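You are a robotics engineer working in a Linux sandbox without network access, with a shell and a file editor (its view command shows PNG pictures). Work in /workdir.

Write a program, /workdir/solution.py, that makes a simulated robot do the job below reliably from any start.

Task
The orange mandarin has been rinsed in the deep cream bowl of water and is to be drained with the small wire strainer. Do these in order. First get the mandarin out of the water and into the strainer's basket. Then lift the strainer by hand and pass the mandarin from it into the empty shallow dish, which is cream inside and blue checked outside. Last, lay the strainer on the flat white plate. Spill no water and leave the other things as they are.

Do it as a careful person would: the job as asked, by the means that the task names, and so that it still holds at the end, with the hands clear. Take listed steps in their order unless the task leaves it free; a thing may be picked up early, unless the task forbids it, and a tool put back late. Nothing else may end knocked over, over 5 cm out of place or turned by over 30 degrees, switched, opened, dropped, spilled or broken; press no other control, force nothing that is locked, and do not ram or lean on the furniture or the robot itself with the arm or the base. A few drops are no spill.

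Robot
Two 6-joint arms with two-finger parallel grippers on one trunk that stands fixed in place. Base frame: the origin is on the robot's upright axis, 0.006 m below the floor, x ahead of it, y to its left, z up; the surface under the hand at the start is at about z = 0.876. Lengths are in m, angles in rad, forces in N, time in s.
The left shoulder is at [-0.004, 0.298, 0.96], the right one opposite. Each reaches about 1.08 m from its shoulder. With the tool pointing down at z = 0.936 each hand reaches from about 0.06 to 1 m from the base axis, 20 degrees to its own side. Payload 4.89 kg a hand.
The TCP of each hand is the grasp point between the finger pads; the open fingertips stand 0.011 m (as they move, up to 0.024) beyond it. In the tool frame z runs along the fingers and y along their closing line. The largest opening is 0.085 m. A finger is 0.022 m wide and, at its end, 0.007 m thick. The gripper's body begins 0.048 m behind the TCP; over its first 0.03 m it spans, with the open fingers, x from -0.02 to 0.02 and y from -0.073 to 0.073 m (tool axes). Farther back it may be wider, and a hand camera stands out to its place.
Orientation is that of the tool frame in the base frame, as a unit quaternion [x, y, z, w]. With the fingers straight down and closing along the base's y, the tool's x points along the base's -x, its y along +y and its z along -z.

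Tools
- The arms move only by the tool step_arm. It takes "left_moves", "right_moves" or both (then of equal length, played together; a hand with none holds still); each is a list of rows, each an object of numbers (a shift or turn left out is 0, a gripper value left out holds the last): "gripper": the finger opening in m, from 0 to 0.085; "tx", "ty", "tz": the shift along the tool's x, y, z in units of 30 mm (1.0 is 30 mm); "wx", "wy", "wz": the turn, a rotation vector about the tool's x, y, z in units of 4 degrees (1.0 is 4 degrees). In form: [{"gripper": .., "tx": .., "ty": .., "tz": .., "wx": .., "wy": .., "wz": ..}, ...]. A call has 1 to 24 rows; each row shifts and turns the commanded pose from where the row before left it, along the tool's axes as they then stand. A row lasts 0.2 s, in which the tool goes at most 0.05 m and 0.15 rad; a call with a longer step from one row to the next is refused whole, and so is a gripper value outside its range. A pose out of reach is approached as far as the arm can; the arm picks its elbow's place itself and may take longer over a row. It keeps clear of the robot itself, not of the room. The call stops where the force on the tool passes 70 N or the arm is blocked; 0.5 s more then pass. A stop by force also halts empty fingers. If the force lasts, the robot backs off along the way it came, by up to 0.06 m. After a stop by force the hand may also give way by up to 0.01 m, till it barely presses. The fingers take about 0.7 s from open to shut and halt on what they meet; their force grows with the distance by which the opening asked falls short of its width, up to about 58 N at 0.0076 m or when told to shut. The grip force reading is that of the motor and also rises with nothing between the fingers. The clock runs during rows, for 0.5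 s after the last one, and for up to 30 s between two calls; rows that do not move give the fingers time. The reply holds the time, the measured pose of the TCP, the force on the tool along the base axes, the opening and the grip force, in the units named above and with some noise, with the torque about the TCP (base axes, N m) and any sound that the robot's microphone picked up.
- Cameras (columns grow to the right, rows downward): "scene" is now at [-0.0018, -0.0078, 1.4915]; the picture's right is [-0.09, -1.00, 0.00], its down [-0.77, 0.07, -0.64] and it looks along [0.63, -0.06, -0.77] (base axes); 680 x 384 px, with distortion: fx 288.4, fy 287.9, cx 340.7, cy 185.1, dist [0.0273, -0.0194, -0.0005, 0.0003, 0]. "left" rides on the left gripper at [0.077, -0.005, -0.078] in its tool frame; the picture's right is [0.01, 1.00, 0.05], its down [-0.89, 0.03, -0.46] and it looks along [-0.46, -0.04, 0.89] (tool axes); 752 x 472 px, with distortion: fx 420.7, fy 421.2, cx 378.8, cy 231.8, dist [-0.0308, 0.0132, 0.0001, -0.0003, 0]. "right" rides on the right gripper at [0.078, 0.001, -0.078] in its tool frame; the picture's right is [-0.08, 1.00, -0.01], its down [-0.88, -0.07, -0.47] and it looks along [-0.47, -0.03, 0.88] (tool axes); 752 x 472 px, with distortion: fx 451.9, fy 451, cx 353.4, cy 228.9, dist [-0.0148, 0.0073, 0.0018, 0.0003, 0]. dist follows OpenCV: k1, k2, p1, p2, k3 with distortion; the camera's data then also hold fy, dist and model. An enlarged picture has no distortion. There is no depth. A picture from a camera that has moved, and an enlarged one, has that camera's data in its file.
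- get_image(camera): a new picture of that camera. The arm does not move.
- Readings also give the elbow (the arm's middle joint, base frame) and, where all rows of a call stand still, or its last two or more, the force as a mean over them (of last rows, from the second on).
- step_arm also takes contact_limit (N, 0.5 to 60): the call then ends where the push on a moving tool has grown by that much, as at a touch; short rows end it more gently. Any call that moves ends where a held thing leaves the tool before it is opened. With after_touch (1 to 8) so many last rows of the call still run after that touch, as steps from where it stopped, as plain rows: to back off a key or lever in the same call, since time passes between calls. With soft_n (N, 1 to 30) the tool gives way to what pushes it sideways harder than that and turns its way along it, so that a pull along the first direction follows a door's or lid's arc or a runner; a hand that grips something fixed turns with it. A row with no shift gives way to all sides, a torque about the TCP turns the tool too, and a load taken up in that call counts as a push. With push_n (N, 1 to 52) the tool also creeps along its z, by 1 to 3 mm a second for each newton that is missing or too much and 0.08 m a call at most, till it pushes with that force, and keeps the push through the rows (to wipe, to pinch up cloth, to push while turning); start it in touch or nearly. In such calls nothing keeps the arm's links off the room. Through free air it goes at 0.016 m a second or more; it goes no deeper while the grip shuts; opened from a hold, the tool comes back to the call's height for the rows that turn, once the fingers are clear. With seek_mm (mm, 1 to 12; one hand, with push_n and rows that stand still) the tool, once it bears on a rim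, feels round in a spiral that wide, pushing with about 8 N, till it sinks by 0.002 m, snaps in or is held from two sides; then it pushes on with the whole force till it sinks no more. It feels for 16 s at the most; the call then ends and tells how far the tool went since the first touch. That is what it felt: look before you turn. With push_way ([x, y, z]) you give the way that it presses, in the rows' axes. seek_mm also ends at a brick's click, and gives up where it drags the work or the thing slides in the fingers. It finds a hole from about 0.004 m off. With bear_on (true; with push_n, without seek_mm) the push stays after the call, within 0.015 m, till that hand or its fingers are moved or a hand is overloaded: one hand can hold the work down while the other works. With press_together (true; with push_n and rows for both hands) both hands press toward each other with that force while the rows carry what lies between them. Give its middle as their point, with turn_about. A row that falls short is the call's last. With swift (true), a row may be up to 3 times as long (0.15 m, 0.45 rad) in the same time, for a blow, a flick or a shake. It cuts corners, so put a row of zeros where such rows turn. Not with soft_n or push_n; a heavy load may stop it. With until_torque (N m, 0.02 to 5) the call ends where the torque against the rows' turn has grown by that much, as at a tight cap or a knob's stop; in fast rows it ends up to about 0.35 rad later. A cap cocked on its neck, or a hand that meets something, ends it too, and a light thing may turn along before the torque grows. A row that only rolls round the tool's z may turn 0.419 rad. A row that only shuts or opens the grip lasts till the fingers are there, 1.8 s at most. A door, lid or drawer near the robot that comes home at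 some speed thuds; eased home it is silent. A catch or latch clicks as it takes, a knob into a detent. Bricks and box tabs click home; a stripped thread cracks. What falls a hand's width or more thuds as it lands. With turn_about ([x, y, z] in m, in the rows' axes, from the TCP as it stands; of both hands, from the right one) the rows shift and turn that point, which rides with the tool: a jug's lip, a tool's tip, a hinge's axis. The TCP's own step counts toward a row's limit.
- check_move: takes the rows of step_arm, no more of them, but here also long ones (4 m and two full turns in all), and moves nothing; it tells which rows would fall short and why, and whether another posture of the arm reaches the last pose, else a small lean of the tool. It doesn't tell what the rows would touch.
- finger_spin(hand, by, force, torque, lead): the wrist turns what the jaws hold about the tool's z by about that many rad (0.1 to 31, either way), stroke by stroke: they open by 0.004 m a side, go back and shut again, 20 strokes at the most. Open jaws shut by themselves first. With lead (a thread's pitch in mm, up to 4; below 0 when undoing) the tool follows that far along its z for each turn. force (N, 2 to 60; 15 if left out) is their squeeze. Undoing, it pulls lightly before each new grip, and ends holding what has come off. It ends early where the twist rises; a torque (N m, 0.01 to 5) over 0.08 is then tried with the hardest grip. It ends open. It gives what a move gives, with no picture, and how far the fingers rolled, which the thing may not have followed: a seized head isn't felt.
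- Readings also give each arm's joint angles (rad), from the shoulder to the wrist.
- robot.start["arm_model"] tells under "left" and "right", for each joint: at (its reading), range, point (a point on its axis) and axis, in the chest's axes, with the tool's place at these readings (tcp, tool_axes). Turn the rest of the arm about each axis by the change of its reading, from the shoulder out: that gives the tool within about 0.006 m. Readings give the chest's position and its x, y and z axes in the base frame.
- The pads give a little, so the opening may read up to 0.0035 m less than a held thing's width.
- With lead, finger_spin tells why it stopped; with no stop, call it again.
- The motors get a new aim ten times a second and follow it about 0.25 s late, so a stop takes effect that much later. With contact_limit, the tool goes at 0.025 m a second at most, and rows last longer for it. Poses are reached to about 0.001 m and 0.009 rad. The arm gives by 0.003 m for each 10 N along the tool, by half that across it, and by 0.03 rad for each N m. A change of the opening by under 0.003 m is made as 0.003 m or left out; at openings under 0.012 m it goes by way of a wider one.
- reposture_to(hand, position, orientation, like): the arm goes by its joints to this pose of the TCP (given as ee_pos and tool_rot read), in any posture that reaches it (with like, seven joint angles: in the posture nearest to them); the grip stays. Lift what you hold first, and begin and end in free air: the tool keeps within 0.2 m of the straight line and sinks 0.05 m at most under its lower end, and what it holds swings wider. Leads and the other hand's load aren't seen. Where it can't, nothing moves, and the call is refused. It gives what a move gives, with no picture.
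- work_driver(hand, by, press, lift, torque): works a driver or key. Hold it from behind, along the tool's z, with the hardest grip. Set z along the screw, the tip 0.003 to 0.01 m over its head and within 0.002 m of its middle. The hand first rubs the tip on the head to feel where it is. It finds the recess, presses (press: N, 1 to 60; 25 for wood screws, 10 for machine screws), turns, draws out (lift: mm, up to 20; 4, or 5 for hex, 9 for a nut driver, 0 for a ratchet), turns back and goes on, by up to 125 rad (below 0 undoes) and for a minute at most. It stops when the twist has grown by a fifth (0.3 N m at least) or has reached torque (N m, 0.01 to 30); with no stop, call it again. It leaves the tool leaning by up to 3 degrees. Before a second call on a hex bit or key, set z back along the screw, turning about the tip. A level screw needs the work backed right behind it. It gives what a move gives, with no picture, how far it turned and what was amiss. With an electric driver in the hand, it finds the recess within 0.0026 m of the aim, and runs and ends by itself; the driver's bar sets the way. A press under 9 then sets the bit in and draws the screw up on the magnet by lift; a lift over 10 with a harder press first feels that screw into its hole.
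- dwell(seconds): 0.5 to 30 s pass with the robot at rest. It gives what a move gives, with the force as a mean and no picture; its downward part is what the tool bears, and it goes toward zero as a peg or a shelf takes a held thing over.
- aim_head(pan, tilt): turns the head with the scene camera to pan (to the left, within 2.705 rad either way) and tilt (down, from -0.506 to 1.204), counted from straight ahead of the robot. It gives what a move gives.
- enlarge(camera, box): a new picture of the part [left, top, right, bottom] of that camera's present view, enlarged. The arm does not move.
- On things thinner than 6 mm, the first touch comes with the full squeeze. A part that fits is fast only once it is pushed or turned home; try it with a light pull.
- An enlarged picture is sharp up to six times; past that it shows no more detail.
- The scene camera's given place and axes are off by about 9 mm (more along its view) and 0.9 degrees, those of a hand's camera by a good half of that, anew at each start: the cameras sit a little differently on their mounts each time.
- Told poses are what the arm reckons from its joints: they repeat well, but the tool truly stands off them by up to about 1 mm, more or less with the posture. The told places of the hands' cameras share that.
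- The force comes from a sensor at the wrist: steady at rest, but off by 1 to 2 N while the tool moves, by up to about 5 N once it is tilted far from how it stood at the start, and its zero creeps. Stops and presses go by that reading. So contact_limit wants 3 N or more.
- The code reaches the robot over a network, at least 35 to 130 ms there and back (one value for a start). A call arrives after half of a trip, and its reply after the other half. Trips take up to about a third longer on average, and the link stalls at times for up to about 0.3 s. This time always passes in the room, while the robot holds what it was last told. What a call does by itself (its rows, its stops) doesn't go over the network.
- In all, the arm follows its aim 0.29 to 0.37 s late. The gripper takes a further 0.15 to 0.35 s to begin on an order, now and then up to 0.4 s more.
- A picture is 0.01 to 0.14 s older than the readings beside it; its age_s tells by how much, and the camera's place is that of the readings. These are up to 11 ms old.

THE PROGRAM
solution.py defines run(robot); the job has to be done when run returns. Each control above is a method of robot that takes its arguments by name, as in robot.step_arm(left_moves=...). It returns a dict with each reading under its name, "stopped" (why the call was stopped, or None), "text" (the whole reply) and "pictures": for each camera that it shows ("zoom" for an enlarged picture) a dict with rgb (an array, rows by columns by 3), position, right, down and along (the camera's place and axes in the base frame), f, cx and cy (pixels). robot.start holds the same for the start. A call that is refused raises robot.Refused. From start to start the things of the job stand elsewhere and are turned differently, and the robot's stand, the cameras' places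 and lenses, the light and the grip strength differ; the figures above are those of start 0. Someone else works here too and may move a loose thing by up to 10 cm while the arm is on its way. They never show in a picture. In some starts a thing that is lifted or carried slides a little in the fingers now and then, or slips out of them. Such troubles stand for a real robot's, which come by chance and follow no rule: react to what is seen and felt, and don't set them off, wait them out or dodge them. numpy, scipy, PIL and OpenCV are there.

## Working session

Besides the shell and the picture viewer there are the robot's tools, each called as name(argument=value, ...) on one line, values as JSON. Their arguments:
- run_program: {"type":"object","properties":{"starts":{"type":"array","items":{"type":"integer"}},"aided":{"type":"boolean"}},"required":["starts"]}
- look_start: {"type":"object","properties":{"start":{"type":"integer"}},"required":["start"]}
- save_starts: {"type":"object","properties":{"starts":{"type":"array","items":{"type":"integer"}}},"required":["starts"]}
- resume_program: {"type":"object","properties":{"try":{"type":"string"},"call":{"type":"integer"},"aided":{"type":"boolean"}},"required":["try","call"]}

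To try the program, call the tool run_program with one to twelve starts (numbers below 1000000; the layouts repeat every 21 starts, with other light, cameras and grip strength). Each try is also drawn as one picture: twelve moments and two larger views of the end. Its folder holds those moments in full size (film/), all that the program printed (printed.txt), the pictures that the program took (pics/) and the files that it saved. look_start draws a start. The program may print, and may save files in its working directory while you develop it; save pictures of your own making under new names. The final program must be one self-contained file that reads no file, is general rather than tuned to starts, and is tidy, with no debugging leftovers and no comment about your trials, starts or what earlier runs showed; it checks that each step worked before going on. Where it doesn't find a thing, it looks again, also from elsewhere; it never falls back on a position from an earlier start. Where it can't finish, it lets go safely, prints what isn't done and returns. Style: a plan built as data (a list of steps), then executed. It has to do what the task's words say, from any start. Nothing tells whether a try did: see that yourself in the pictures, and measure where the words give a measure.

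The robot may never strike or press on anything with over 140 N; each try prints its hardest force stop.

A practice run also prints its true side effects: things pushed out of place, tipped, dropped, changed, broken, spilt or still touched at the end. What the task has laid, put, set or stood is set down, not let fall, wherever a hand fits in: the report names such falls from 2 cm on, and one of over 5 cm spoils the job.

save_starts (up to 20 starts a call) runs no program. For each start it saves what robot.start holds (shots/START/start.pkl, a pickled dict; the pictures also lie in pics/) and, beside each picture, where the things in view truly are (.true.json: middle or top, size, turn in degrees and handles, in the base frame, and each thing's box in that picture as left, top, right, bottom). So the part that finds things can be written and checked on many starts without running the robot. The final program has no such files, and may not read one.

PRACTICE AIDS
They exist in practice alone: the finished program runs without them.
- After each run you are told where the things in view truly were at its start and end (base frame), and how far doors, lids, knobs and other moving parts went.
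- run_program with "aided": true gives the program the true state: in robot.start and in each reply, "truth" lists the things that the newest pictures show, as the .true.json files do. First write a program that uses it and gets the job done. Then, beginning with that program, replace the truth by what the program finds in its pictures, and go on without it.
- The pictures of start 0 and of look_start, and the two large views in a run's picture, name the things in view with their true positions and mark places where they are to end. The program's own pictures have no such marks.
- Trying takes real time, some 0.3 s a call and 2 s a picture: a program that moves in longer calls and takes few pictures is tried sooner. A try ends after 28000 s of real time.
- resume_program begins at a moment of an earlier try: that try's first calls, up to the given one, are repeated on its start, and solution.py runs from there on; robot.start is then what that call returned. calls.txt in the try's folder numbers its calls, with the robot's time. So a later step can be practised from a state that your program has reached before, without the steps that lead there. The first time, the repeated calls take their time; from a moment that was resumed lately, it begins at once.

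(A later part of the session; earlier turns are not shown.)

```bash
cd /workdir/dev; cat p5_hand.py
```

```text
# ---------------------------------------------------------------- arms

Pace = namedtuple("Pace", "stride swing")  # shift and turn per row
BRISK, CAREFUL, GENTLE = Pace(0.04, 0.13), Pace(0.022, 0.09), Pace(0.012, 0.06)
SLOW, CREEP = Pace(0.005, 0.04), Pace(0.0012, 0.02)
FINGERS_DOWN = turn(np.pi * Y)
PARKING = {"left": (0.38, 0.48), "right": (0.36, -0.62)}
# What a hand holds: its pose in the tool's frame, its hull, and its hull should it slide down in the fingers.
Load = namedtuple("Load", "name pose body droop")


class Setback(Exception):
    """A step didn't go as planned; the plan may take it up again."""


class Link:
    """The robot with its latest readings."""

    def __init__(self, robot):
        self.robot = robot
        self.readings = dict(robot.start)

    def call(self, control, **arguments):
        try:
            reply = getattr(self.robot, control)(**arguments)
        except self.robot.Refused as refusal:
            raise Setback(f"{control} was refused: {refusal}") from refusal
        self.readings.update(reply)
        return reply

    def picture(self, camera, box=None):
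        if box is None:
            return self.call("get_image", camera=camera)["pictures"][camera]
        return self.call("enlarge", camera=camera, box=[int(value) for value in box])["pictures"]["zoom"]


class Arm:
    """Closed-form geometry of an arm with its elbow up and its wrist as at the start."""

    MAX_ROLL = 2.9
    UNDER_JOINT = circle(0.05, 8)[:, 0] - 0.08 * Z

    def __init__(self, model, chest):
        points, axes = np.array(model["point"]), np.array(model["axis"])

        def span(a, b):
            return np.linalg.norm(np.cross(points[b] - points[a], axes[1]))

        self.base = points[0] + chest
        self.offset = (points[5] - points[0]) @ axes[1]
        self.stretch = span(1, 3) + span(3, 4)
        self.neck = (points[6] - points[5]) @ axes[5]
        self.hand = np.linalg.norm(points[5] + self.neck * axes[5] - model["tcp"])
        self.other_upper_arm = self.base * [1, -0.7, 1]
        self.unreached = []

    def wrist(self, tool):
        return place(tool) - self.hand * tool[:3, 2]

    def posture(self, tool):
        """Strain (infinite out of reach), roll of the last joint, and the places of the three wrist joints."""
        pointing, wrist = tool[:3, 2], self.wrist(tool)
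        out = wrist - self.base
        bearing = np.arctan2(out[1], out[0]) - np.arcsin(self.offset / max(np.hypot(*out[:2]), 0.2))
        across = np.array([-np.sin(bearing), np.cos(bearing), 0])
        ahead = unit(np.cross(pointing, across))
        knuckle = wrist - abs(self.neck) * ahead
        forearm = knuckle - self.offset * across
        roll = np.arctan2(tool[:3, 1] @ ahead, -tool[:3, 0] @ ahead)
        slack = self.stretch - np.linalg.norm(forearm - self.base)
        sideways = abs(pointing @ across)
        gap = min(apart(joint, self.other_upper_arm) for joint in (wrist, knuckle, forearm))
        if slack < 0.012 or gap < 0.2 or np.hypot(*out[:2]) < 0.24 or sideways > 0.9 or abs(roll) > self.MAX_ROLL:
            strain = np.inf
        else:
            strain = 2 * max(0, 1 - slack / 0.1) ** 2 + sideways ** 4 + (roll / self.MAX_ROLL) ** 8 + 0.02 * roll ** 2
            strain += 100 * max(0, 0.3 - gap) + 20 * sum(np.linalg.norm(wrist - miss) < 0.06 for miss in self.unreached)
        return strain, roll, np.array([wrist, knuckle, forearm])

    def underside(self, tool):
        """Points just under the wrist's joints."""
        return (self.posture(tool)[2][:, None] + self.UNDER_JOINT).reshape(-1, 3)

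    def strain(self, poses):
        """The worst strain along a way; infinite if the last joint would have to jump."""
        strains, rolls, _ = zip(*map(self.posture, poses))
        return np.inf if np.abs(np.diff(rolls)).max(initial=0) > np.pi else max(strains)

    def routes(self, start, goal):
        """Ways between two poses: straight, bowed, or turning where the arm is at ease; either way round."""
        a, b = place(start), place(goal)
        twist = (goal @ inverse(start))[:2, :2]
        short = np.arctan2(twist[1, 0] - twist[0, 1], twist[0, 0] + twist[1, 1])
        at_ease = self.base + 0.55 * unit(((a + b) / 2 - self.base) * [1, 1, 0])
        at_ease[2] = max(a[2], b[2])
        steps = np.linspace(0, 1, 31)
        bulge = np.outer(np.sin(np.pi * steps), np.cross(Z, b - a))
        tracks = [(np.linspace(a, b, 31) + bow * bulge, steps) for bow in (0, 0.15, -0.15, 0.3, -0.3, 0.5, -0.5)]
        for begin, end in ((a, at_ease), (at_ease, b), (at_ease, at_ease)):
            points = np.concatenate([np.linspace(a, begin, 15), np.linspace(begin, end, 31), np.linspace(end, b, 15)])
            tracks.append((points, np.pad(steps, 15, "edge")))
        for yaw, (points, shares) in itertools.product((short, short - np.copysign(2 * np.pi, short)), tracks):
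            tilt = turn_between(turn(yaw * Z) @ start, goal)
            yield [make_pose(point, (turn(t * yaw * Z) @ start @ turn(t * tilt))[:3, :3]) for point, t in zip(points, shares)]


class Hand:
    def __init__(self, link, side):
        self.link, self.side = link, side
        self.arm = Arm(link.readings["arm_model"][side], np.array(link.readings["chest position"]))
        self.load = None
        self.camera_error = UNMOVED
        view = View(link.picture(side))
        self.mount = inverse(self.tool) @ view.camera
        top_ray = view.rays([(view.centre[0], 0)])[0] @ self.tool[:3, :3]
        past_fingers = unit(np.array([0.011, self.mount[1, 3], 0.011]) - place(self.mount))
        self.gaze = unit(top_ray + past_fingers)

    @property
    def tool(self):
        readings = self.link.readings
        return make_pose(readings[self.side + "_ee_pos"], Rotation.from_quat(readings[self.side + "_tool_rot"]).as_matrix())

    @property
    def opening(self):
        return self.link.readings[self.side + "_grip_width"]

    @property
    def squeeze(self):
        return self.link.readings[self.side + "_grasp_force"]

    def hull(self):
        """Points of the hand and its load, in the tool's frame."""
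        held = [transform(self.load.pose, self.load.body)] if self.load else []
        return np.concatenate(hand_parts(self.opening) + held)

    def view(self):
        view = View(self.link.picture(self.side), self.tool @ self.camera_error @ inverse(self.tool))
        for part in hand_parts(self.opening)[:4]:
            view.hide(view.project(transform(self.tool, part)))
        return view

    def calibrate(self):
        """Correct the camera's told pose by the open fingers; tells whether they were clearly seen."""
        view = View(self.link.picture(self.side))
        self.camera_error, support = mounting_error(view, self.tool)
        return support > 0.77

    def play(self, rows, **options):
        for i in range(0, len(rows), 24):
            stopped = self.link.call("step_arm", **{self.side + "_moves": rows[i:i + 24]}, **options)["stopped"]
            if stopped:
                return stopped
        return None

    def set_opening(self, opening):
        self.play([{"gripper": float(np.clip(opening, 0, 0.085))}])

    def follow(self, poses, pace, **options):
        """Go through the poses, easing in and out; returns why the robot stopped early, or None."""
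        poses = [self.tool, *poses]
        legs = [(place(b) - place(a), turn_between(a, b)) for a, b in zip(poses, poses[1:])]
        marks = np.cumsum([0] + [max(np.linalg.norm(way) / pace.stride, np.linalg.norm(spin) / pace.swing, 1e-6)
                                 for way, spin in legs])
        ramp = [0.25, 0.6] if pace.stride > SLOW.stride else []
        progress = np.cumsum(ramp + [1] * int(marks[-1] + 1 - 2 * sum(ramp)) + ramp[::-1])
        rows, before = [], poses[0]
        for where in np.interp(progress / progress[-1] * marks[-1], marks, np.arange(len(poses))):
            i = min(int(where), len(legs) - 1)
            pose = shift(*legs[i][0] * (where - i)) @ poses[i] @ turn(legs[i][1] * (where - i))
            values = [*place(inverse(before) @ pose) / 0.03, *turn_between(before, pose) / (4 * DEG)]
            rows.append(dict(zip(("tx", "ty", "tz", "wx", "wy", "wz"), map(float, values))))
            before = pose
        return self.play(rows, **options)

    def move(self, poses, pace, **options):
        """Like follow, for ways on which nothing should be met."""
        stopped = self.follow(poses, pace, **options)
        if stopped:
            raise Setback(stopped)
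        if np.linalg.norm(place(self.tool) - place(poses[-1])) > 0.012:
            self.arm.unreached.append(self.arm.wrist(poses[-1]))
            raise Setback(f"the {self.side} hand fell short")

    def lower_to_touch(self, pose):
        """Creep toward the pose; tells whether something was touched on the way."""
        return self.follow([pose], CREEP, contact_limit=3) is not None
```

```bash
cd /workdir/dev; sed -n 1,350p p6_job.py
```

```text
# ---------------------------------------------------------------- the job

ROUGH_LEVEL = 0.87      # the counter's height is only roughly known until it has been touched
HEADROOM = 0.115        # at this height over the counter a hand passes above the mugs,
LOW_HEADROOM = 0.05     # and at this one above the dish and the plate
FRUIT_IN_HAND = np.array([0, 0, 0.01])
HANDLE_OPENING, FRUIT_OPENING = 0.04, 0.077
FRUIT_SQUASH, FIRM_HOLD = 0.008, 10.0   # the peel gives: closing this far under its width holds it without bruising
HANDOVER_COST = 3.0     # what passing the strainer to the other hand counts against strain and crowding
COMPASS = np.arange(0, 360, 15) * DEG

# hover is where the hand takes its last look, way the tool poses of the action itself.
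Option = namedtuple("Option", "cost hand hover way")


def cheapest(options, what):
    best = min(options, key=lambda option: option.cost, default=None)
    if best is None or not np.isfinite(best.cost):
        raise Setback(f"{what} is out of reach")
    return best


def least_cost(options):
    return min((option.cost for option in options), default=np.inf)


def handle_grasp(lean, skew=0.0):
    """Tool pose in the strainer's frame: across the handle, leaning toward its end, the camera over the basket."""
    depth = 0.011 + 0.006 * abs(np.sin(lean))
    return (shift(*GRIP_POINT) @ turn(HANDLE_SLOPE * Y) @ turn(skew * Z) @ turn(-lean * Y) @ turn(np.pi * X)
            @ shift(z=-depth))


def resting_tool(lying, grip):
    """Tool pose at which a thing held at grip lies so, except for a droop that the hand can't lean far enough to undo."""
    return lying @ turn(max(0, np.arctan2(grip[2, 0], grip[0, 0]) - 35 * DEG) * Y) @ inverse(grip)


class Job:
    def __init__(self, robot):
        self.link = Link(robot)
        self.hands = [Hand(self.link, side) for side in HANDS]
        self.hand = self.hands[0]
        self.calibrated = self.level_felt = False
        self.level = ROUGH_LEVEL
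        self.head_error = UNMOVED
        self.clutter = Clutter()
        self.things = {}
        self.mandarin_in = None

    # ---- moving

    def cross(self, hand, goal):
        """Go over the counter to a pose; a load stays low and over bare counter, where a fall does least harm."""
        def swept(way, points):
            return np.array([transform(pose, points) for pose in way])

        def exposure(way):
            body = swept(way, transform(load.pose, load.body))
            return np.sum(np.linalg.norm(np.diff(body, axis=0), axis=2) * (0.5 + self.clutter.harm(heights, body[1:])))

        def lacking(points, floors):
            return (self.level + self.clutter.lookup(floors, points) - points[..., 2]).max(1).clip(0)

        if apart(place(hand.tool), place(goal)) < 0.025 and np.linalg.norm(turn_between(hand.tool, goal)) < 0.3:
            return hand.move([goal], CAREFUL)
        load, heights, ways = hand.load, self.clutter.heights(self.things), hand.arm.routes(hand.tool, goal)
        floors = np.clip(ndimage.maximum_filter(heights, 11) + 0.02, LOW_HEADROOM if load else HEADROOM, HEADROOM)
        for way in sorted(ways, key=exposure) if load else ways:
            lift = lacking(swept(way, hand.hull()), floors)
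            if load:
                tall = np.where(heights > LOW_HEADROOM, heights, -1)
                lift = np.maximum(lift, lacking(swept(way, transform(load.pose, load.droop)), tall))
            needed = np.array(way)[:, 2, 3] + ndimage.maximum_filter(lift, 3)
            arch = np.minimum(np.maximum.accumulate(needed), np.maximum.accumulate(needed[::-1])[::-1])
            raised = [shift(z=z - pose[2, 3]) @ pose for pose, z in zip(way, arch)] + [goal]
            if np.isfinite(hand.arm.strain(raised[2:])):
                return hand.move(raised, CAREFUL if load else BRISK)
        raise Setback("the arm has no way to that pose")

    def park(self, hand):
        goal = shift(*PARKING[hand.side], ROUGH_LEVEL + 0.33) @ FINGERS_DOWN
        if np.linalg.norm(place(hand.tool) - place(goal)) > 0.02:
            self.cross(hand, goal)

    def go(self, hand, goal):
        """Take a hand to a pose, with the other one out of its way."""
        for other in self.hands:
            if other is not hand:
                self.park(other)
        self.hand = hand
        self.cross(hand, goal)

    def rise(self, height, pace=CAREFUL):
        self.hand.move([shift(z=height) @ self.hand.tool], pace)

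    def step_aside(self, distance):
        """Take the load sideways, over bare counter if there is any, to clear the view of what lies under it."""
        def cost(pose):
            body = transform(pose @ hand.load.pose, hand.load.body)
            return 0.2 * hand.arm.strain([pose]) + self.clutter.harm(heights, body).mean()

        hand, heights = self.hand, self.clutter.heights(self.things)
        bearings = heading(hand.tool) + np.array([60, 90, 120, -60, -90, -120]) * DEG
        self.cross(hand, min((shift(distance * np.cos(b), distance * np.sin(b)) @ hand.tool for b in bearings), key=cost))

    def rate(self, hand, hover, way, hull, heights, extra=0.0):
        """An option with its cost: the arm's strain, and how hand and wrist crowd other things."""
        cost = hand.arm.strain([shift(z=0.07) @ hover, hover, *way]) + extra
        if np.isfinite(cost):
            bodies = (np.concatenate([transform(pose, hull), hand.arm.underside(pose)]) for pose in way[::3])
            cost += max(self.clutter.risk(heights, body - self.level * Z) for body in bodies)
        return Option(cost, hand, hover, way)

    # ---- looking

    def viewpoint(self, hands, point, distance):
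        options = []
        for hand in hands:
            bearing = np.arctan2(*(point - hand.arm.base)[1::-1])
            for yaw, lean in itertools.product(COMPASS[::2], np.array([0, 15, 30]) * DEG):
                facing = turn(bearing * Z) @ turn(-lean * Y) @ turn(yaw * Z) @ FINGERS_DOWN
                pose = shift(*point) @ facing @ shift(*-place(hand.mount) - distance * hand.gaze)
                effort = 0.2 * np.linalg.norm(turn_between(hand.tool, pose)) + apart(place(hand.tool), place(pose))
                beyond = 20 * max(0, pose[0, 3] - 0.7)
                options.append(Option(hand.arm.strain([pose]) + effort + beyond + lean, hand, pose, []))
        return cheapest(options, "the viewpoint")

    def note_mandarin(self, view, sighting):
        """Work out from a sighting what the mandarin lies in, and where."""
        def rest_in(name):
            if name == "strainer":
                return transform(self.things[name], FRUIT_SEAT), 0.016
            vessel = VESSELS[name]
            return place(self.things[name]) + (FRUIT_HALF_HEIGHT + vessel.floor - vessel.height) * Z, vessel.radius - 0.015

        def outside(name):
            rest, room = rest_in(name)
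            return apart(sighting.at_height(rest[2]), rest) - room

        height, self.mandarin_in = self.level + FRUIT_HALF_HEIGHT, None
        self.things.setdefault("bowl", shift(*sighting.at_height(height)[:2], self.level + VESSELS["bowl"].height))
        for name in ("strainer", *VESSELS):
            if name in self.things and outside(name) < 0.1:
                self.spot(view, name)
                if outside(name) < 0:
                    height, self.mandarin_in = rest_in(name)[0][2], name
                    break
        self.things["mandarin"] = shift(*sighting.at_height(height))

    def spot(self, view, name, anywhere=False):
        """Look for a thing in a picture, near its last place or anywhere; tells whether it was found."""
        guess = None if anywhere else self.things.get(name)
        region = WORK_AREA if guess is None else around(place(guess), 0.14)
        if name == "mandarin":
            sighting = find_mandarin(view, self.level + 0.035)
            if sighting:
                self.note_mandarin(view, sighting)
            return sighting is not None
        sightings, clear = orange_sightings(view), view.clear.copy()
        for sighting in sightings:
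            view.hide(sighting.hull)
        if name == "strainer":
            fit = find_strainer(view, region, self.level, guess)
        else:
            others = [self.things.get(other) for other in VESSELS if other != name]
            fit = find_vessel(view, name, region, self.level, guess, others)
        view.clear = clear
        if fit:
            self.things[name] = fit.pose
        return fit is not None

    def head_view(self, box=None):
        return View(self.link.picture("scene", box), self.head_error)

    def head_close_up(self, whole, region):
        corners = whole.project(list(itertools.product(*region, [self.level + 0.02])))
        return self.head_view(np.clip([corners.min(0), corners.max(0)], 0, np.subtract(whole.rgb.shape[1::-1], 1)).ravel())

    def head_views(self, name):
        """Enlarged pictures of parts of the counter, the likeliest for that thing first."""
        whole = self.head_view()
        self.clutter.add(whole, self.level, {})
        parts = (self.head_close_up(whole, ((0.3, 1.0), (y - 0.3, y + 0.3)))
                 for y in self.nearest_first(name, (-0.3, 0.03, 0.36)))
        if name != "strainer":
            return parts
        # Its wires are told from other things only in a close-up.
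        hints = sorted((hint for part in parts for hint in strainer_hints(part, WORK_AREA, self.level)[:3]),
                       key=lambda hint: -hint[0])
        return (self.head_close_up(whole, around(transform(pose, STRAINER_MIDDLE), 0.12)) for _, pose in hints[:5])

    def nearest_first(self, name, ys):
        last_y = self.things[name][1, 3] if name in self.things else 0.0
        return sorted(ys, key=lambda y: abs(y - last_y))

    def search_views(self, name):
        """Pictures from ever other places: the head's, the head's with the arm moved aside, then the hands' from above."""
        yield from self.head_views(name)
        if self.hand.load:
            for aside in (-0.12, 0.24):
                self.cross(self.hand, shift(-0.03, aside if self.hand.side == "right" else -aside, 0.06) @ self.hand.tool)
                yield from self.head_views(name)
                yield self.hand_view()
            return
        self.park(self.hand)
        yield from self.head_views(name)
        for y, x in itertools.product(self.nearest_first(name, (-0.44, -0.22, 0.0, 0.22, 0.44)), (0.48, 0.76)):
            option = self.viewpoint(self.hands, np.array([x, y, self.level]), 0.45)
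            self.go(option.hand, option.hover)
            yield self.hand_view()

    def search(self, name, views=None):
        """Find a thing anywhere; views that are passed in again go on after the picture that showed it."""
        if not any(self.spot(view, name, anywhere=True) for view in views or self.search_views(name)):
            raise Setback(f"the {name} is nowhere to be seen")

    def hand_view(self):
        view = self.hand.view()
        if self.holding("strainer"):
            self.measure_strainer_grip(view)
            view.hide(view.project(transform(self.hand.tool @ self.hand.load.pose, BASKET_BODY)))
        elif self.holding("mandarin"):
            self.check_fruit_grip(view)
        return view

    def inspect(self, name, hands=None):
        """Measure a thing from above with an empty hand; returns the picture."""
        views = self.search_views(name)
        if name not in self.things:
            self.search(name, views)
        for _ in range(6):
            target = transform(self.things[name], STRAINER_MIDDLE) if name == "strainer" else place(self.things[name])
            option = self.viewpoint(hands or self.hands, target, 0.36 if name == "plate" else 0.31)
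            self.go(option.hand, option.hover)
            view, before = self.hand_view(), place(self.things[name])
            if not self.spot(view, name):
                self.search(name, views)
            elif apart(before, place(self.things[name])) < 0.06:
                self.clutter.add(view, self.level, {name: self.things[name]})
                return view
        raise Setback(f"the {name} can't be made out from above")

    def still_there(self, name):
        """Whether a new picture from the hand confirms a thing's place; None if it doesn't show the thing."""
        view, before = self.hand_view(), self.things[name]
        if not self.spot(view, name):
            return None
        now = self.things[name]
        return bool(apart(place(before), place(now)) < 0.007 and abs(wrap(heading(now) - heading(before))) < 8 * DEG)

    def close_in(self, name, options):
        """Hover at the best option for a thing, following the thing if it has moved; returns that option."""
        views = self.search_views(name)
        for _ in range(6):
            rated = options()
            best = cheapest(rated, f"the {name}")
            self.go(best.hand, best.hover)
            confirmed = self.still_there(name)
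            if confirmed:
                refined = next(new for old, new in zip(rated, options()) if old is best)
                if np.isfinite(refined.cost):
                    return refined
            elif confirmed is None:
                self.rise(0.1)
                if not self.spot(self.hand_view(), name):
                    self.search(name, views)
        raise Setback(f"the {name} isn't where it was seen")

    # ---- what the hand holds

    def holding(self, name):
        return self.hand.load is not None and self.hand.load.name == name

    def lost(self, name):
        self.things[name] = self.hand.tool @ self.hand.load.pose
        self.hand.load = None
        return Setback(f"the {name} is no longer in the hand")

    def check_fruit_grip(self, view):
        hand = self.hand
        if hand.squeeze < 1.5 and not self.shows_orange(view, place(hand.tool @ hand.load.pose)):
            raise self.lost("mandarin")

    def measure_strainer_grip(self, view):
        hand = self.hand
        if hand.opening < 0.004:
            raise self.lost("strainer")
        guess = hand.tool @ hand.load.pose
        pose = find_held_strainer(view, guess)
        if pose is not None and np.linalg.norm(place(pose) - place(guess)) > 0.007:
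            hand.load = hand.load._replace(pose=inverse(hand.tool) @ pose)

    @staticmethod
    def shows_orange(view, centre):
        """Whether the picture is orange where a mandarin at that place would be; None if it is out of view."""
        pixels = view.project(centre + np.concatenate([circle(r, 12)[:, 0] for r in (0.018, 0.023)])
                              @ view.camera[:3, :3].T)
        shown = view.shows(pixels)
        return bool(view.sample(view.orange, pixels)[shown].mean() > 0.5) if shown.sum() > 1 else None

    # ---- ways of doing each thing

    def fruit_grasps(self, hand):
        centre, heights = place(self.things["mandarin"]), self.clutter.heights(self.things)
        bearing = np.arctan2(*(centre - hand.arm.base)[1::-1])
        hull, options = np.concatenate(hand_parts(FRUIT_OPENING)), []
        heights[self.clutter.distances(centre) < 0.05] = 0
        if self.mandarin_in:
            off_middle = (centre - place(self.things[self.mandarin_in]))[:2]
            heights[self.clutter.distances(place(self.things[self.mandarin_in])) < 0.11] = 0
        for yaw, lean in itertools.product(COMPASS, (0, 12 * DEG)):
            grasp = shift(*centre) @ turn(bearing * Z) @ turn(-lean * Y) @ turn(yaw * Z) @ FINGERS_DOWN @ shift(*-FRUIT_IN_HAND)
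            to_wall = 100 * abs(grasp[:2, 1] @ off_middle) if self.mandarin_in else 0
            options.append(self.rate(hand, grasp @ shift(z=-0.085), [grasp], hull, heights, 8 * lean + to_wall))
        return options

    def seatings(self, hand, middle):
        """Ways to set the mandarin, held at middle in the tool's frame, into the basket."""
        strainer, heights = self.things["strainer"], self.clutter.heights(self.things)
        over_rim = max(FRUIT_SEAT[2], fingertip_reach(2 * FRUIT_RADIUS) - middle[2] + 0.003)
        upright = np.cross(Z, strainer[2, :3])
        hull, options = np.concatenate(hand_parts(FRUIT_OPENING)), []
        for yaw, share in itertools.product(COMPASS, (0, 1)):
            seat = (strainer @ shift(z=over_rim) @ turn(share * upright) @ turn(yaw * Z) @ FINGERS_DOWN @ shift(*-middle))
            askew = (0.5 + 2 * share) * np.sin(yaw) ** 2 + share
            options.append(self.rate(hand, shift(z=0.05) @ seat @ shift(-0.02), [seat], hull, heights, askew))
        return options

    def handle_grasps(self, hand, leans, favourite):
        strainer, heights = self.things["strainer"], self.clutter.heights(self.things)
        unrolled = strainer @ turn(-np.arctan2(strainer[2, 1], strainer[2, 2]) * X)
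        hull, options = np.concatenate(hand_parts(HANDLE_OPENING)), []
        for lean, skew in itertools.product(leans, (0, -8, 8, -16, 16)):
            grasp = unrolled @ handle_grasp(lean * DEG, skew * DEG)
            options.append(self.rate(hand, grasp @ shift(z=-0.06), [grasp], hull, heights,
                                     0.05 * abs(lean - favourite) + 0.25 * abs(skew)))
        return options

    def pourings(self, hand, grip):
        """Ways to tip the basket over its nose, skimming the dish's floor, with the strainer held at grip."""
        dish, heights = VESSELS["dish"], self.clutter.heights(self.things)
        centre = place(self.things["dish"]) - dish.height * Z
        heights[heights == dish.height] = 0
        hull = np.concatenate(hand_parts(0.018) + [transform(grip, STRAINER_BODY)])
        way = []
        for tilt in np.arange(25, 86, 5) * DEG:
            tool = shift(np.interp(tilt, (25 * DEG, 60 * DEG), (-0.012, -0.038))) @ turn(tilt * Y) @ inverse(grip)
            points = transform(tool, hull)
            surface = np.interp(np.hypot(points[:, 0], points[:, 1]), (0.033, dish.radius), (dish.floor, dish.height))
```

```bash
cd /workdir/dev; sed -n 351,700p p6_job.py; cat dbg.py
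```

```text
            way.append(shift(z=(surface - points[:, 2]).max() + 0.004) @ tool)
        hover = shift(0.045, 0, LOW_HEADROOM + 0.045) @ inverse(grip)
        options = []
        for spin in (shift(*centre) @ turn(yaw * Z) for yaw in COMPASS):
            hemmed_in = np.mean(self.clutter.lookup(heights, transform(spin, np.outer((0.09, 0.12, 0.16), X))) != 0)
            options.append(self.rate(hand, spin @ hover, [spin @ pose for pose in way], hull, heights, 0.6 * hemmed_in))
        return options

    def layings(self, hand, grip):
        """Ways to lay the strainer across the plate: the basket in its hollow, the handle on its rim."""
        plate, heights = VESSELS["plate"], self.clutter.heights(self.things)
        centre = place(self.things["plate"]) + (plate.floor - plate.height) * Z
        heights[heights == plate.height] = 0
        hull = np.concatenate(hand_parts(HANDLE_OPENING) + [transform(grip, STRAINER_BODY)])
        rests = [resting_tool(shift(*centre) @ turn(yaw * Z) @ shift(0.04, 0, 0.038) @ turn(-9.5 * DEG * Y), grip)
                 for yaw in COMPASS]
        return [self.rate(hand, shift(z=0.09) @ rest, [rest], hull, heights) for rest in rests]

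    def counter_rests(self, hand, taker):
        """Ways to set the load down on the counter, near by, so that the taker can grasp it."""
        load, here, heights = hand.load, place(hand.tool), self.clutter.heights(self.things)
        spots = self.clutter.cells[::8, ::8][self.clutter.room(heights)[::8, ::8] > 0.08]
        heights = ndimage.maximum_filter(np.abs(heights), 13)
        hull = np.concatenate(hand_parts(HANDLE_OPENING) + [transform(load.pose, load.body)])
        posture = shift(*-STRAINER_MIDDLE) @ STRAINER_LYING if load.name == "strainer" else shift(z=FRUIT_HALF_HEIGHT)
        options = []
        for spot, yaw in itertools.product(sorted(spots, key=lambda p: apart(p, here))[:36], COMPASS[::2]):
            lying = shift(*spot[:2], self.level) @ turn(yaw * Z) @ posture
            rest, regrasp = resting_tool(lying, load.pose), lying @ handle_grasp(20 * DEG)
            onward = taker.arm.strain([shift(z=0.13) @ regrasp, regrasp])
            options.append(self.rate(hand, shift(z=0.06) @ rest, [rest], hull, heights, 2 * onward + 3 * apart(spot, here)))
        return options

    def nearest_turn(self, options):
        """Favour the options that the loaded hand reaches with little turning."""
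        roll = self.hand.arm.posture(self.hand.tool)[1]
        return [o._replace(cost=o.cost + 0.15 * abs(self.hand.arm.posture(o.hover)[1] - roll)) for o in options]

    # ---- handling the strainer

    def grip_handle(self, options):
        self.hand.set_opening(HANDLE_OPENING)
        option = self.close_in("strainer", options)
        hand, grasp = option.hand, option.way[0]
        hand.move([grasp @ shift(z=-0.04), grasp], SLOW, contact_limit=5)
        if not self.still_there("strainer"):
            raise Setback("the handle isn't between the fingers")
        hand.play([{"gripper": float(opening)} for opening in np.arange(HANDLE_OPENING - 0.004, 0.013, -0.004)])
        hand.set_opening(0)
        if not 0.008 < hand.opening < 0.026:
            raise Setback("the fingers missed the handle")
        held = inverse(hand.tool) @ self.things.pop("strainer") @ shift(*GRIP_POINT)
        pitch = np.arctan2(held[2, 0], held[0, 0])
        squared = shift(held[0, 3], 0, held[2, 3]) @ turn(np.pi * X) @ turn(pitch * Y) @ shift(*-GRIP_POINT)
        hand.load = Load("strainer", squared, STRAINER_BODY, BASKET_DROOP)
        self.rise(0.025, SLOW)

    def set_down(self, rest):
        """Lower the load toward the tool pose at which it should rest, and let go where it touches."""
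        hand, name = self.hand, self.hand.load.name
        hand.move([shift(z=hand.tool[2, 3] - rest[2, 3]) @ rest, shift(z=0.02) @ rest], SLOW, contact_limit=4)
        hand.lower_to_touch(shift(z=-0.008) @ rest)
        self.things[name], hand.load = hand.tool @ hand.load.pose, None
        self.let_go(HANDLE_OPENING if name == "strainer" else FRUIT_OPENING)

    def let_go(self, opening):
        hand = self.hand
        hand.play([{"gripper": float(value)} for value in np.arange(hand.opening + 0.003, opening, 0.004)])
        hand.set_opening(opening)
        hand.move([hand.tool @ shift(z=-0.03)], SLOW)
        self.rise(0.05)

    def set_on_counter(self, taker):
        """Set the load down on a bare stretch where the taker can grasp it, planning anew if it slides on the way."""
        hand = self.hand
        for _ in range(3):
            load = hand.load
            option = cheapest(self.nearest_turn(self.counter_rests(hand, taker)), "a bare stretch of the counter")
            self.go(hand, option.hover)
            self.hand_view()
            if hand.load is load:
                break
        self.set_down(option.way[0])

    # ---- the steps

    def get_ready(self):
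        self.link.call("aim_head", pan=0.0, tilt=0.82)
        for hand in self.hands:
            hand.set_opening(0.085)
            self.park(hand)
            for _ in range(3):
                if hand.calibrate():
                    break
                hand.move([shift(0.02, -0.15 * hand.tool[1, 3], -0.03) @ hand.tool], BRISK)
            else:
                raise Setback(f"the {hand.side} camera doesn't show the fingers clearly")
        self.calibrated = True

    def look_for_mandarin(self):
        self.search("mandarin")

    def touch_counter(self):
        merit = np.minimum(self.clutter.room(self.clutter.heights(self.things)), 0.13)
        merit -= 0.1 * self.clutter.distances(place(self.things["bowl"]))
        spot = self.clutter.cells[np.unravel_index(merit.argmax(), merit.shape)]
        pose = shift(*spot[:2], ROUGH_LEVEL + fingertip_reach(0.018)) @ FINGERS_DOWN
        hand = min(self.hands, key=lambda h: apart(h.arm.base, spot))
        hand.set_opening(0.018)
        self.go(hand, shift(z=HEADROOM) @ pose)
        hand.move([shift(z=0.025) @ pose], SLOW, contact_limit=4)
        if not hand.lower_to_touch(shift(z=-0.03) @ pose):
            raise Setback("the counter wasn't felt")
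        level = hand.tool[2, 3] - fingertip_reach(hand.opening)
        self.things = {name: shift(z=level - self.level) @ pose for name, pose in self.things.items()}
        self.level, self.level_felt = level, True
        self.rise(0.06)

    def survey(self):
        """Turn the head camera's told axes to where the hand sees the mandarin, then find the other things."""
        from_above = self.inspect("mandarin")
        self.park(self.hand)
        centre = place(self.things["mandarin"])
        sighting = find_mandarin(self.head_close_up(self.head_view(), around(centre, 0.16)), centre[2])
        if sighting:
            swing = turn(np.cross(sighting.ray, unit(centre - sighting.origin)))
            self.head_error = shift(*sighting.origin) @ swing @ shift(*-sighting.origin) @ self.head_error
        self.clutter = Clutter()
        self.clutter.add(from_above, self.level, {})
        for name in ("dish", "plate", "strainer"):
            self.search(name)

    def take_mandarin(self):
        def whole_cost(hand):
            return least_cost(self.fruit_grasps(hand)) + least_cost(self.seatings(hand, FRUIT_IN_HAND))

        self.free_hand()
        self.inspect("strainer")
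        if not self.mandarin_found():
            self.search("mandarin")
        hand = min(self.hands, key=whole_cost)
        hand.set_opening(FRUIT_OPENING)
        self.inspect("mandarin", [hand])
        grasp = self.close_in("mandarin", lambda: self.fruit_grasps(hand)).way[0]
        if hand.follow([grasp @ shift(z=-0.06), grasp], SLOW, contact_limit=4):
            if np.linalg.norm(place(hand.tool) - place(grasp)) > 0.006:
                raise Setback("the fingers met something before they were round the mandarin")
            self.rise(0.001, SLOW)
        for opening in np.arange(2 * FRUIT_RADIUS - FRUIT_SQUASH, 0.04, -0.003):
            hand.set_opening(opening)
            if hand.squeeze > FIRM_HOLD:
                break
        else:
            raise Setback("the fingers missed the mandarin")
        held = shift(*place(inverse(hand.tool) @ self.things.pop("mandarin"))) @ turn(np.pi * X)
        hand.load = Load("mandarin", held, FRUIT_BODY, FRUIT_BODY - 0.02 * Z)
        self.rise(0.06, SLOW)

    def seat_mandarin(self):
        hand = self.hand
        seat = self.close_in("strainer", lambda: self.nearest_turn(self.seatings(hand, place(hand.load.pose)))).way[0]
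        hand.move([shift(z=0.035) @ seat, shift(z=0.016) @ seat], SLOW, contact_limit=4)
        if not self.still_there("strainer"):
            raise Setback("the basket isn't under the mandarin")
        hand.lower_to_touch(seat)
        self.things["mandarin"], hand.load = shift(*place(hand.tool @ hand.load.pose)), None
        self.let_go(FRUIT_OPENING)

    def lift_strainer(self):
        def grasps(hand):
            return self.handle_grasps(hand, (25, 30, 35, 40), 35)

        def whole_cost(hand):
            best = min(grasps(hand), key=lambda option: option.cost)
            grip = inverse(best.way[0]) @ self.things["strainer"]
            return best.cost + least_cost(self.pourings(hand, grip)) + min(least_cost(self.layings(hand, grip)), HANDOVER_COST)

        hand = min(self.hands, key=whole_cost)
        if hand is not self.hand:
            self.inspect("strainer", [hand])
        self.grip_handle(lambda: grasps(hand))
        self.things.pop("mandarin", None)

    def tip_mandarin(self):
        hand = self.hand
        option = self.close_in("dish", lambda: self.nearest_turn(self.pourings(hand, hand.load.pose)))
        if not self.mandarin_in_lifted_basket():
            raise Setback("the mandarin has left the basket on the way")
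        first = option.way[0]
        hand.move([shift(z=0.05) @ first], GENTLE)
        if self.still_there("dish") is False:
            raise Setback("the dish isn't under the basket")
        hand.move([shift(z=0.012) @ first], SLOW, contact_limit=4)
        if not hand.lower_to_touch(shift(z=-0.012) @ first):
            raise Setback("the floor of the dish wasn't felt")
        error = hand.tool[2, 3] - first[2, 3]
        way = [shift(z=error + 0.003) @ pose for pose in option.way]
        hand.move(way[:1], SLOW)
        hand.follow(way, Pace(0.005, 0.025), contact_limit=8)
        hand.move([shift(z=0.06) @ hand.tool], SLOW)
        hand.move([shift(z=0.035) @ option.hover], CAREFUL)
        self.step_aside(0.12)

    def ready_strainer(self):
        """Get the strainer into a hand that reaches the plate, by way of the counter."""
        if self.strainer_can_reach_plate():
            return
        taker = self.plate_hand()
        if self.holding("strainer"):
            self.set_on_counter(taker)
        self.inspect("strainer", [taker])
        self.grip_handle(lambda: self.handle_grasps(taker, (-10, 0, 10, 20, 30), 20))

    def lay_strainer(self):
        hand = self.hand
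        self.set_down(self.close_in("plate", lambda: self.nearest_turn(self.layings(hand, hand.load.pose))).way[0])

    def withdraw(self):
        for hand in self.hands:
            self.park(hand)

    # ---- their checks

    def cameras_ready(self):
        return self.calibrated

    def mandarin_found(self):
        return "mandarin" in self.things

    def counter_felt(self):
        return self.level_felt

    def things_found(self):
        return all(name in self.things for name in ("strainer", *VESSELS))

    def mandarin_in_hand(self):
        if self.holding("mandarin"):
            self.hand_view()
        return self.holding("mandarin")

    def mandarin_in_basket(self):
        self.free_hand_of("strainer")
        return not self.hand.load and self.spot(self.inspect("strainer"), "mandarin") and self.mandarin_in == "strainer"

    def mandarin_in_lifted_basket(self):
        if not self.holding("strainer"):
            return False
        view = self.hand.view()
        self.measure_strainer_grip(view)
        seat = transform(self.hand.tool @ self.hand.load.pose, FRUIT_SEAT)
        seen = self.shows_orange(view, seat)
        return self.shows_orange(View(self.link.picture("scene")), seat) if seen is None else seen

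    def mandarin_in_dish(self):
        if self.mandarin_in_lifted_basket():
            return False
        views = itertools.chain([self.hand_view()], self.search_views("dish"))
        return any(self.spot(view, "mandarin") for view in views) and self.mandarin_in == "dish"

    def plate_hand(self):
        if "plate" not in self.things:
            self.search("plate")
        return min(self.hands, key=lambda hand: apart(hand.arm.base, place(self.things["plate"])))

    def strainer_can_reach_plate(self):
        if not self.holding("strainer"):
            return False
        self.hand_view()
        bearable = np.inf if self.hand is self.plate_hand() else HANDOVER_COST
        return least_cost(self.layings(self.hand, self.hand.load.pose)) < bearable

    def strainer_on_plate(self):
        return not self.hand.load and self.spot(self.inspect("plate"), "strainer") and apart(
            transform(self.things["strainer"], -0.04 * X), place(self.things["plate"])) < 0.04

    def hands_clear(self):
        return all(hand.tool[2, 3] > self.level + 2 * HEADROOM for hand in self.hands)

    # ---- after a setback

    def back_off(self):
        """Get the hand up into free air, keeping only what it is known to hold."""
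        hand = self.hand
        if not hand.load and hand.squeeze > 2:
            hand.set_opening(hand.opening + 0.02)
        height = self.level + HEADROOM - transform(hand.tool, hand.hull())[:, 2].min()
        if height > 0:
            self.rise(height, GENTLE)

    def free_hand_of(self, name):
        if self.holding(name):
            self.free_hand()

    def free_hand(self):
        if self.hand.load:
            self.set_on_counter(self.hand)


# ---------------------------------------------------------------- the plan

Step = namedtuple("Step", "name act check")

PLAN = [
    Step("get ready", Job.get_ready, Job.cameras_ready),
    Step("find the mandarin", Job.look_for_mandarin, Job.mandarin_found),
    Step("feel the height of the counter", Job.touch_counter, Job.counter_felt),
    Step("find the other things", Job.survey, Job.things_found),
    Step("take the mandarin", Job.take_mandarin, Job.mandarin_in_hand),
    Step("set the mandarin in the basket", Job.seat_mandarin, Job.mandarin_in_basket),
    Step("lift the strainer", Job.lift_strainer, Job.mandarin_in_lifted_basket),
    Step("tip the mandarin into the dish", Job.tip_mandarin, Job.mandarin_in_dish),
    Step("take the strainer in a hand that reaches the plate", Job.ready_strainer, Job.strainer_can_reach_plate),
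    Step("lay the strainer on the plate", Job.lay_strainer, Job.strainer_on_plate),
    Step("withdraw the hands", Job.withdraw, Job.hands_clear),
]
MAX_SETBACKS = 8


def attempt(action, job):
    """Run an action or a check; a setback is reported and counts as failure."""
    try:
        return action(job)
    except Setback as setback:
        print(f"Setback: {setback}")
        return False


def run(robot):
    job = Job(robot)
    index = setbacks = 0
    while index < len(PLAN) and setbacks < MAX_SETBACKS:
        step = PLAN[index]
        print(f"step: {step.name}")
        if attempt(step.act, job) is False:
            attempt(Job.back_off, job)
        if not attempt(step.check, job):
            setbacks += 1
            # Go on after the latest step whose result still holds.
            index = next((i for i in reversed(range(index)) if attempt(PLAN[i].check, job)), -1)
        index += 1
    if index == len(PLAN):
        print("Done.")
        return
    for action in (Job.back_off, Job.free_hand, Job.withdraw):
        attempt(action, job)
    print("Not done: " + "; ".join(step.name for step in PLAN[index:-1]))


# ======== development logging
import builtins as _b, pickle as _pk, time as _tm, traceback as _tb
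_log = open("log.txt", "w"); _T = {}; _O = {}; _maps = []; _pics = []; _short = []
_KEYS = {"mandarin": "mandarin", "tea strainer": "strainer", "checked dish": "dish", "side plate": "plate", "cereal bowl": "bowl"}
def print(*a):
    _b.print(*a, file=_log, flush=True)
    s = " ".join(map(str, a))
    if not s.startswith((" ", "step")): _short.append(s.replace("Setback: ", "")[:62])
def _f(v, k=1e3): return "[" + " ".join("%.1f" % (x * k) for x in v) + "]"
_call = Link.call
def _c(self, control, **kw):
    r = _call(self, control, **kw); self.n = getattr(self, "n", 0) + 1
    for t in r.get("truth") or []:
        n = _KEYS.get(t["name"])
        if not n and t.get("size") and t.get("centre"):
            same = [k for k in _O if k[0] == t["name"] and apart(_O[k]["centre"], t["centre"]) < 0.095]
            if not same: _O[(t["name"], len(_O))] = t
            else:
                k = min(same, key=lambda k: apart(_O[k]["centre"], t["centre"]))
                if apart(_O[k]["centre"], t["centre"]) > 0.003: print("MOVED", t["name"], _f(np.subtract(t["centre"], _O[k]["centre"]))); _O[k] = t
        if n:
            o = _T.get(n)
            if o is None or np.abs(np.subtract(o["centre"], t["centre"])).max() > 0.0015 or abs(o["tilt"] - t["tilt"]) > 1:
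                print("      truth", n, t["centre"], "yaw", t["yaw"], "tilt", t["tilt"])
            _T[n] = t
    if control == "step_arm":
        h = "left" if "left_moves" in kw else "right"
        print("    #%d t%.0f %s rows %d" % (self.n, r["t"], h, len(kw[h + "_moves"])), r[h + "_ee_pos"], "w", r[h + "_grip_width"], r[h + "_grasp_force"], "F", r[h + "_force"], "q6", r[h + "_joint angles"][-1], (r["stopped"] or "")[:90], *[l for l in r["text"].split("\n") if "sound" in l or "heard" in l or "thud" in l])
    for p in (r.get("pictures") or {}).values():
        _pics.append(dict(p, n=self.n, cam=kw.get("camera"), read={k: v for k, v in self.readings.items() if k not in ("pictures", "truth", "arm_model")}, T=dict(_T)))
        print("    #%d pic %d %s" % (self.n, len(_pics) - 1, kw.get("camera")))
    return r
Link.call = _c
_bf = best_fit; _last = [None]
def best_fit(fits):
    _last[0] = [(round(f.support, 2), round(float(f.scale), 2)) for f in fits]; return _bf(fits)
_spot = Job.spot
def _s(self, view, name, *a, **k):
    _last[0] = None; ok = _spot(self, view, name, *a, **k); e = ""
    if ok:
        P = self.things[name]; c = transform(P, [-0.0475, 0, -0.0035]) if name == "strainer" else place(P)
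        e = _f(c) + (" err " + _f(c - _T[name]["centre"]) if name in _T else "")
        if name == "strainer": e += " ypr " + _f(Rotation.from_matrix(P[:3, :3]).as_euler("ZYX"), 1 / DEG)
        if name == "mandarin": e += " in %s" % (self.mandarin_in,)
    print("  spot", name, ok, e, _last[0]); return ok
Job.spot = _s
def _wrapgrip(fn):
    def w(self, view):
        _last[0] = None; r = fn(self, view); L = self.hand.load; P = self.hand.tool @ L.pose
        c = transform(P, [-0.0475, 0, -0.0035]) if L.name == "strainer" else place(P)
        print("  grip", L.name, _f(place(L.pose)), _f(Rotation.from_matrix((turn(np.pi * X) @ L.pose)[:3, :3]).as_euler("YZX"), 1 / DEG) if L.name == "strainer" else "", "err " + _f(c - _T[L.name]["centre"]) if L.name in _T else "", _last[0]); return r
    return w
Job.check_fruit_grip = _wrapgrip(Job.check_fruit_grip); Job.measure_strainer_grip = _wrapgrip(Job.measure_strainer_grip)
_ch = cheapest
def cheapest(options, what):
    o = _ch(options, what); print("  choose", what, o.hand.side, "%.2f" % o.cost, "of", sum(np.isfinite(x.cost) for x in options)); return o
_cross = Job.cross
def _cr(self, hand, goal):
    if not hand.load: return _cross(self, hand, goal)
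    mv = hand.move
    def m(way, pace, **k):
        P = np.array([transform(p, hand.hull()) for p in way]); low = P[..., 2].min(1) - self.level; gaps = []
        for t in list(_O.values()) + [_T[n] for n in ("bowl", "dish", "plate") if n in _T]:
            c, s = t["centre"], t["size"]
            if max(s[:2]) < 0.3: gaps.append((round(1e3 * np.hypot((np.hypot(P[..., 0] - c[0], P[..., 1] - c[1]) - max(s[:2]) / 2).clip(0), (P[..., 2] - c[2] - s[2] / 2).clip(0)).min()), t["name"]))
        print("  carry", hand.load.name, "low", " ".join("%.0f" % (v * 100) for v in low[::3]), sorted(gaps)[:3])
        _maps.append(dict(h=self.clutter.heights(self.things), P=P, O=list(_O.values()), low=low))
        return mv(way, pace, **k)
    hand.move = m
    try: return _cross(self, hand, goal)
    finally: del hand.move
Job.cross = _cr
_run = run
def run(robot):
    t0 = _tm.process_time()
    try: _run(robot)
    except Exception: print("CRASH", _tb.format_exc()); _b.print(_tb.format_exc()[-600:])
    finally:
        for p in _pics: p["rgb"] = cv2.imencode(".png", np.ascontiguousarray(p["rgb"]))[1]
        _pk.dump(_maps, open("maps.pkl", "wb"))
        _pk.dump(_pics, open("pics.pkl", "wb")); _b.print(" | ".join(_short)[-700:], "| cpu %.0f pics %d" % (_tm.process_time() - t0, len(_pics)))
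```

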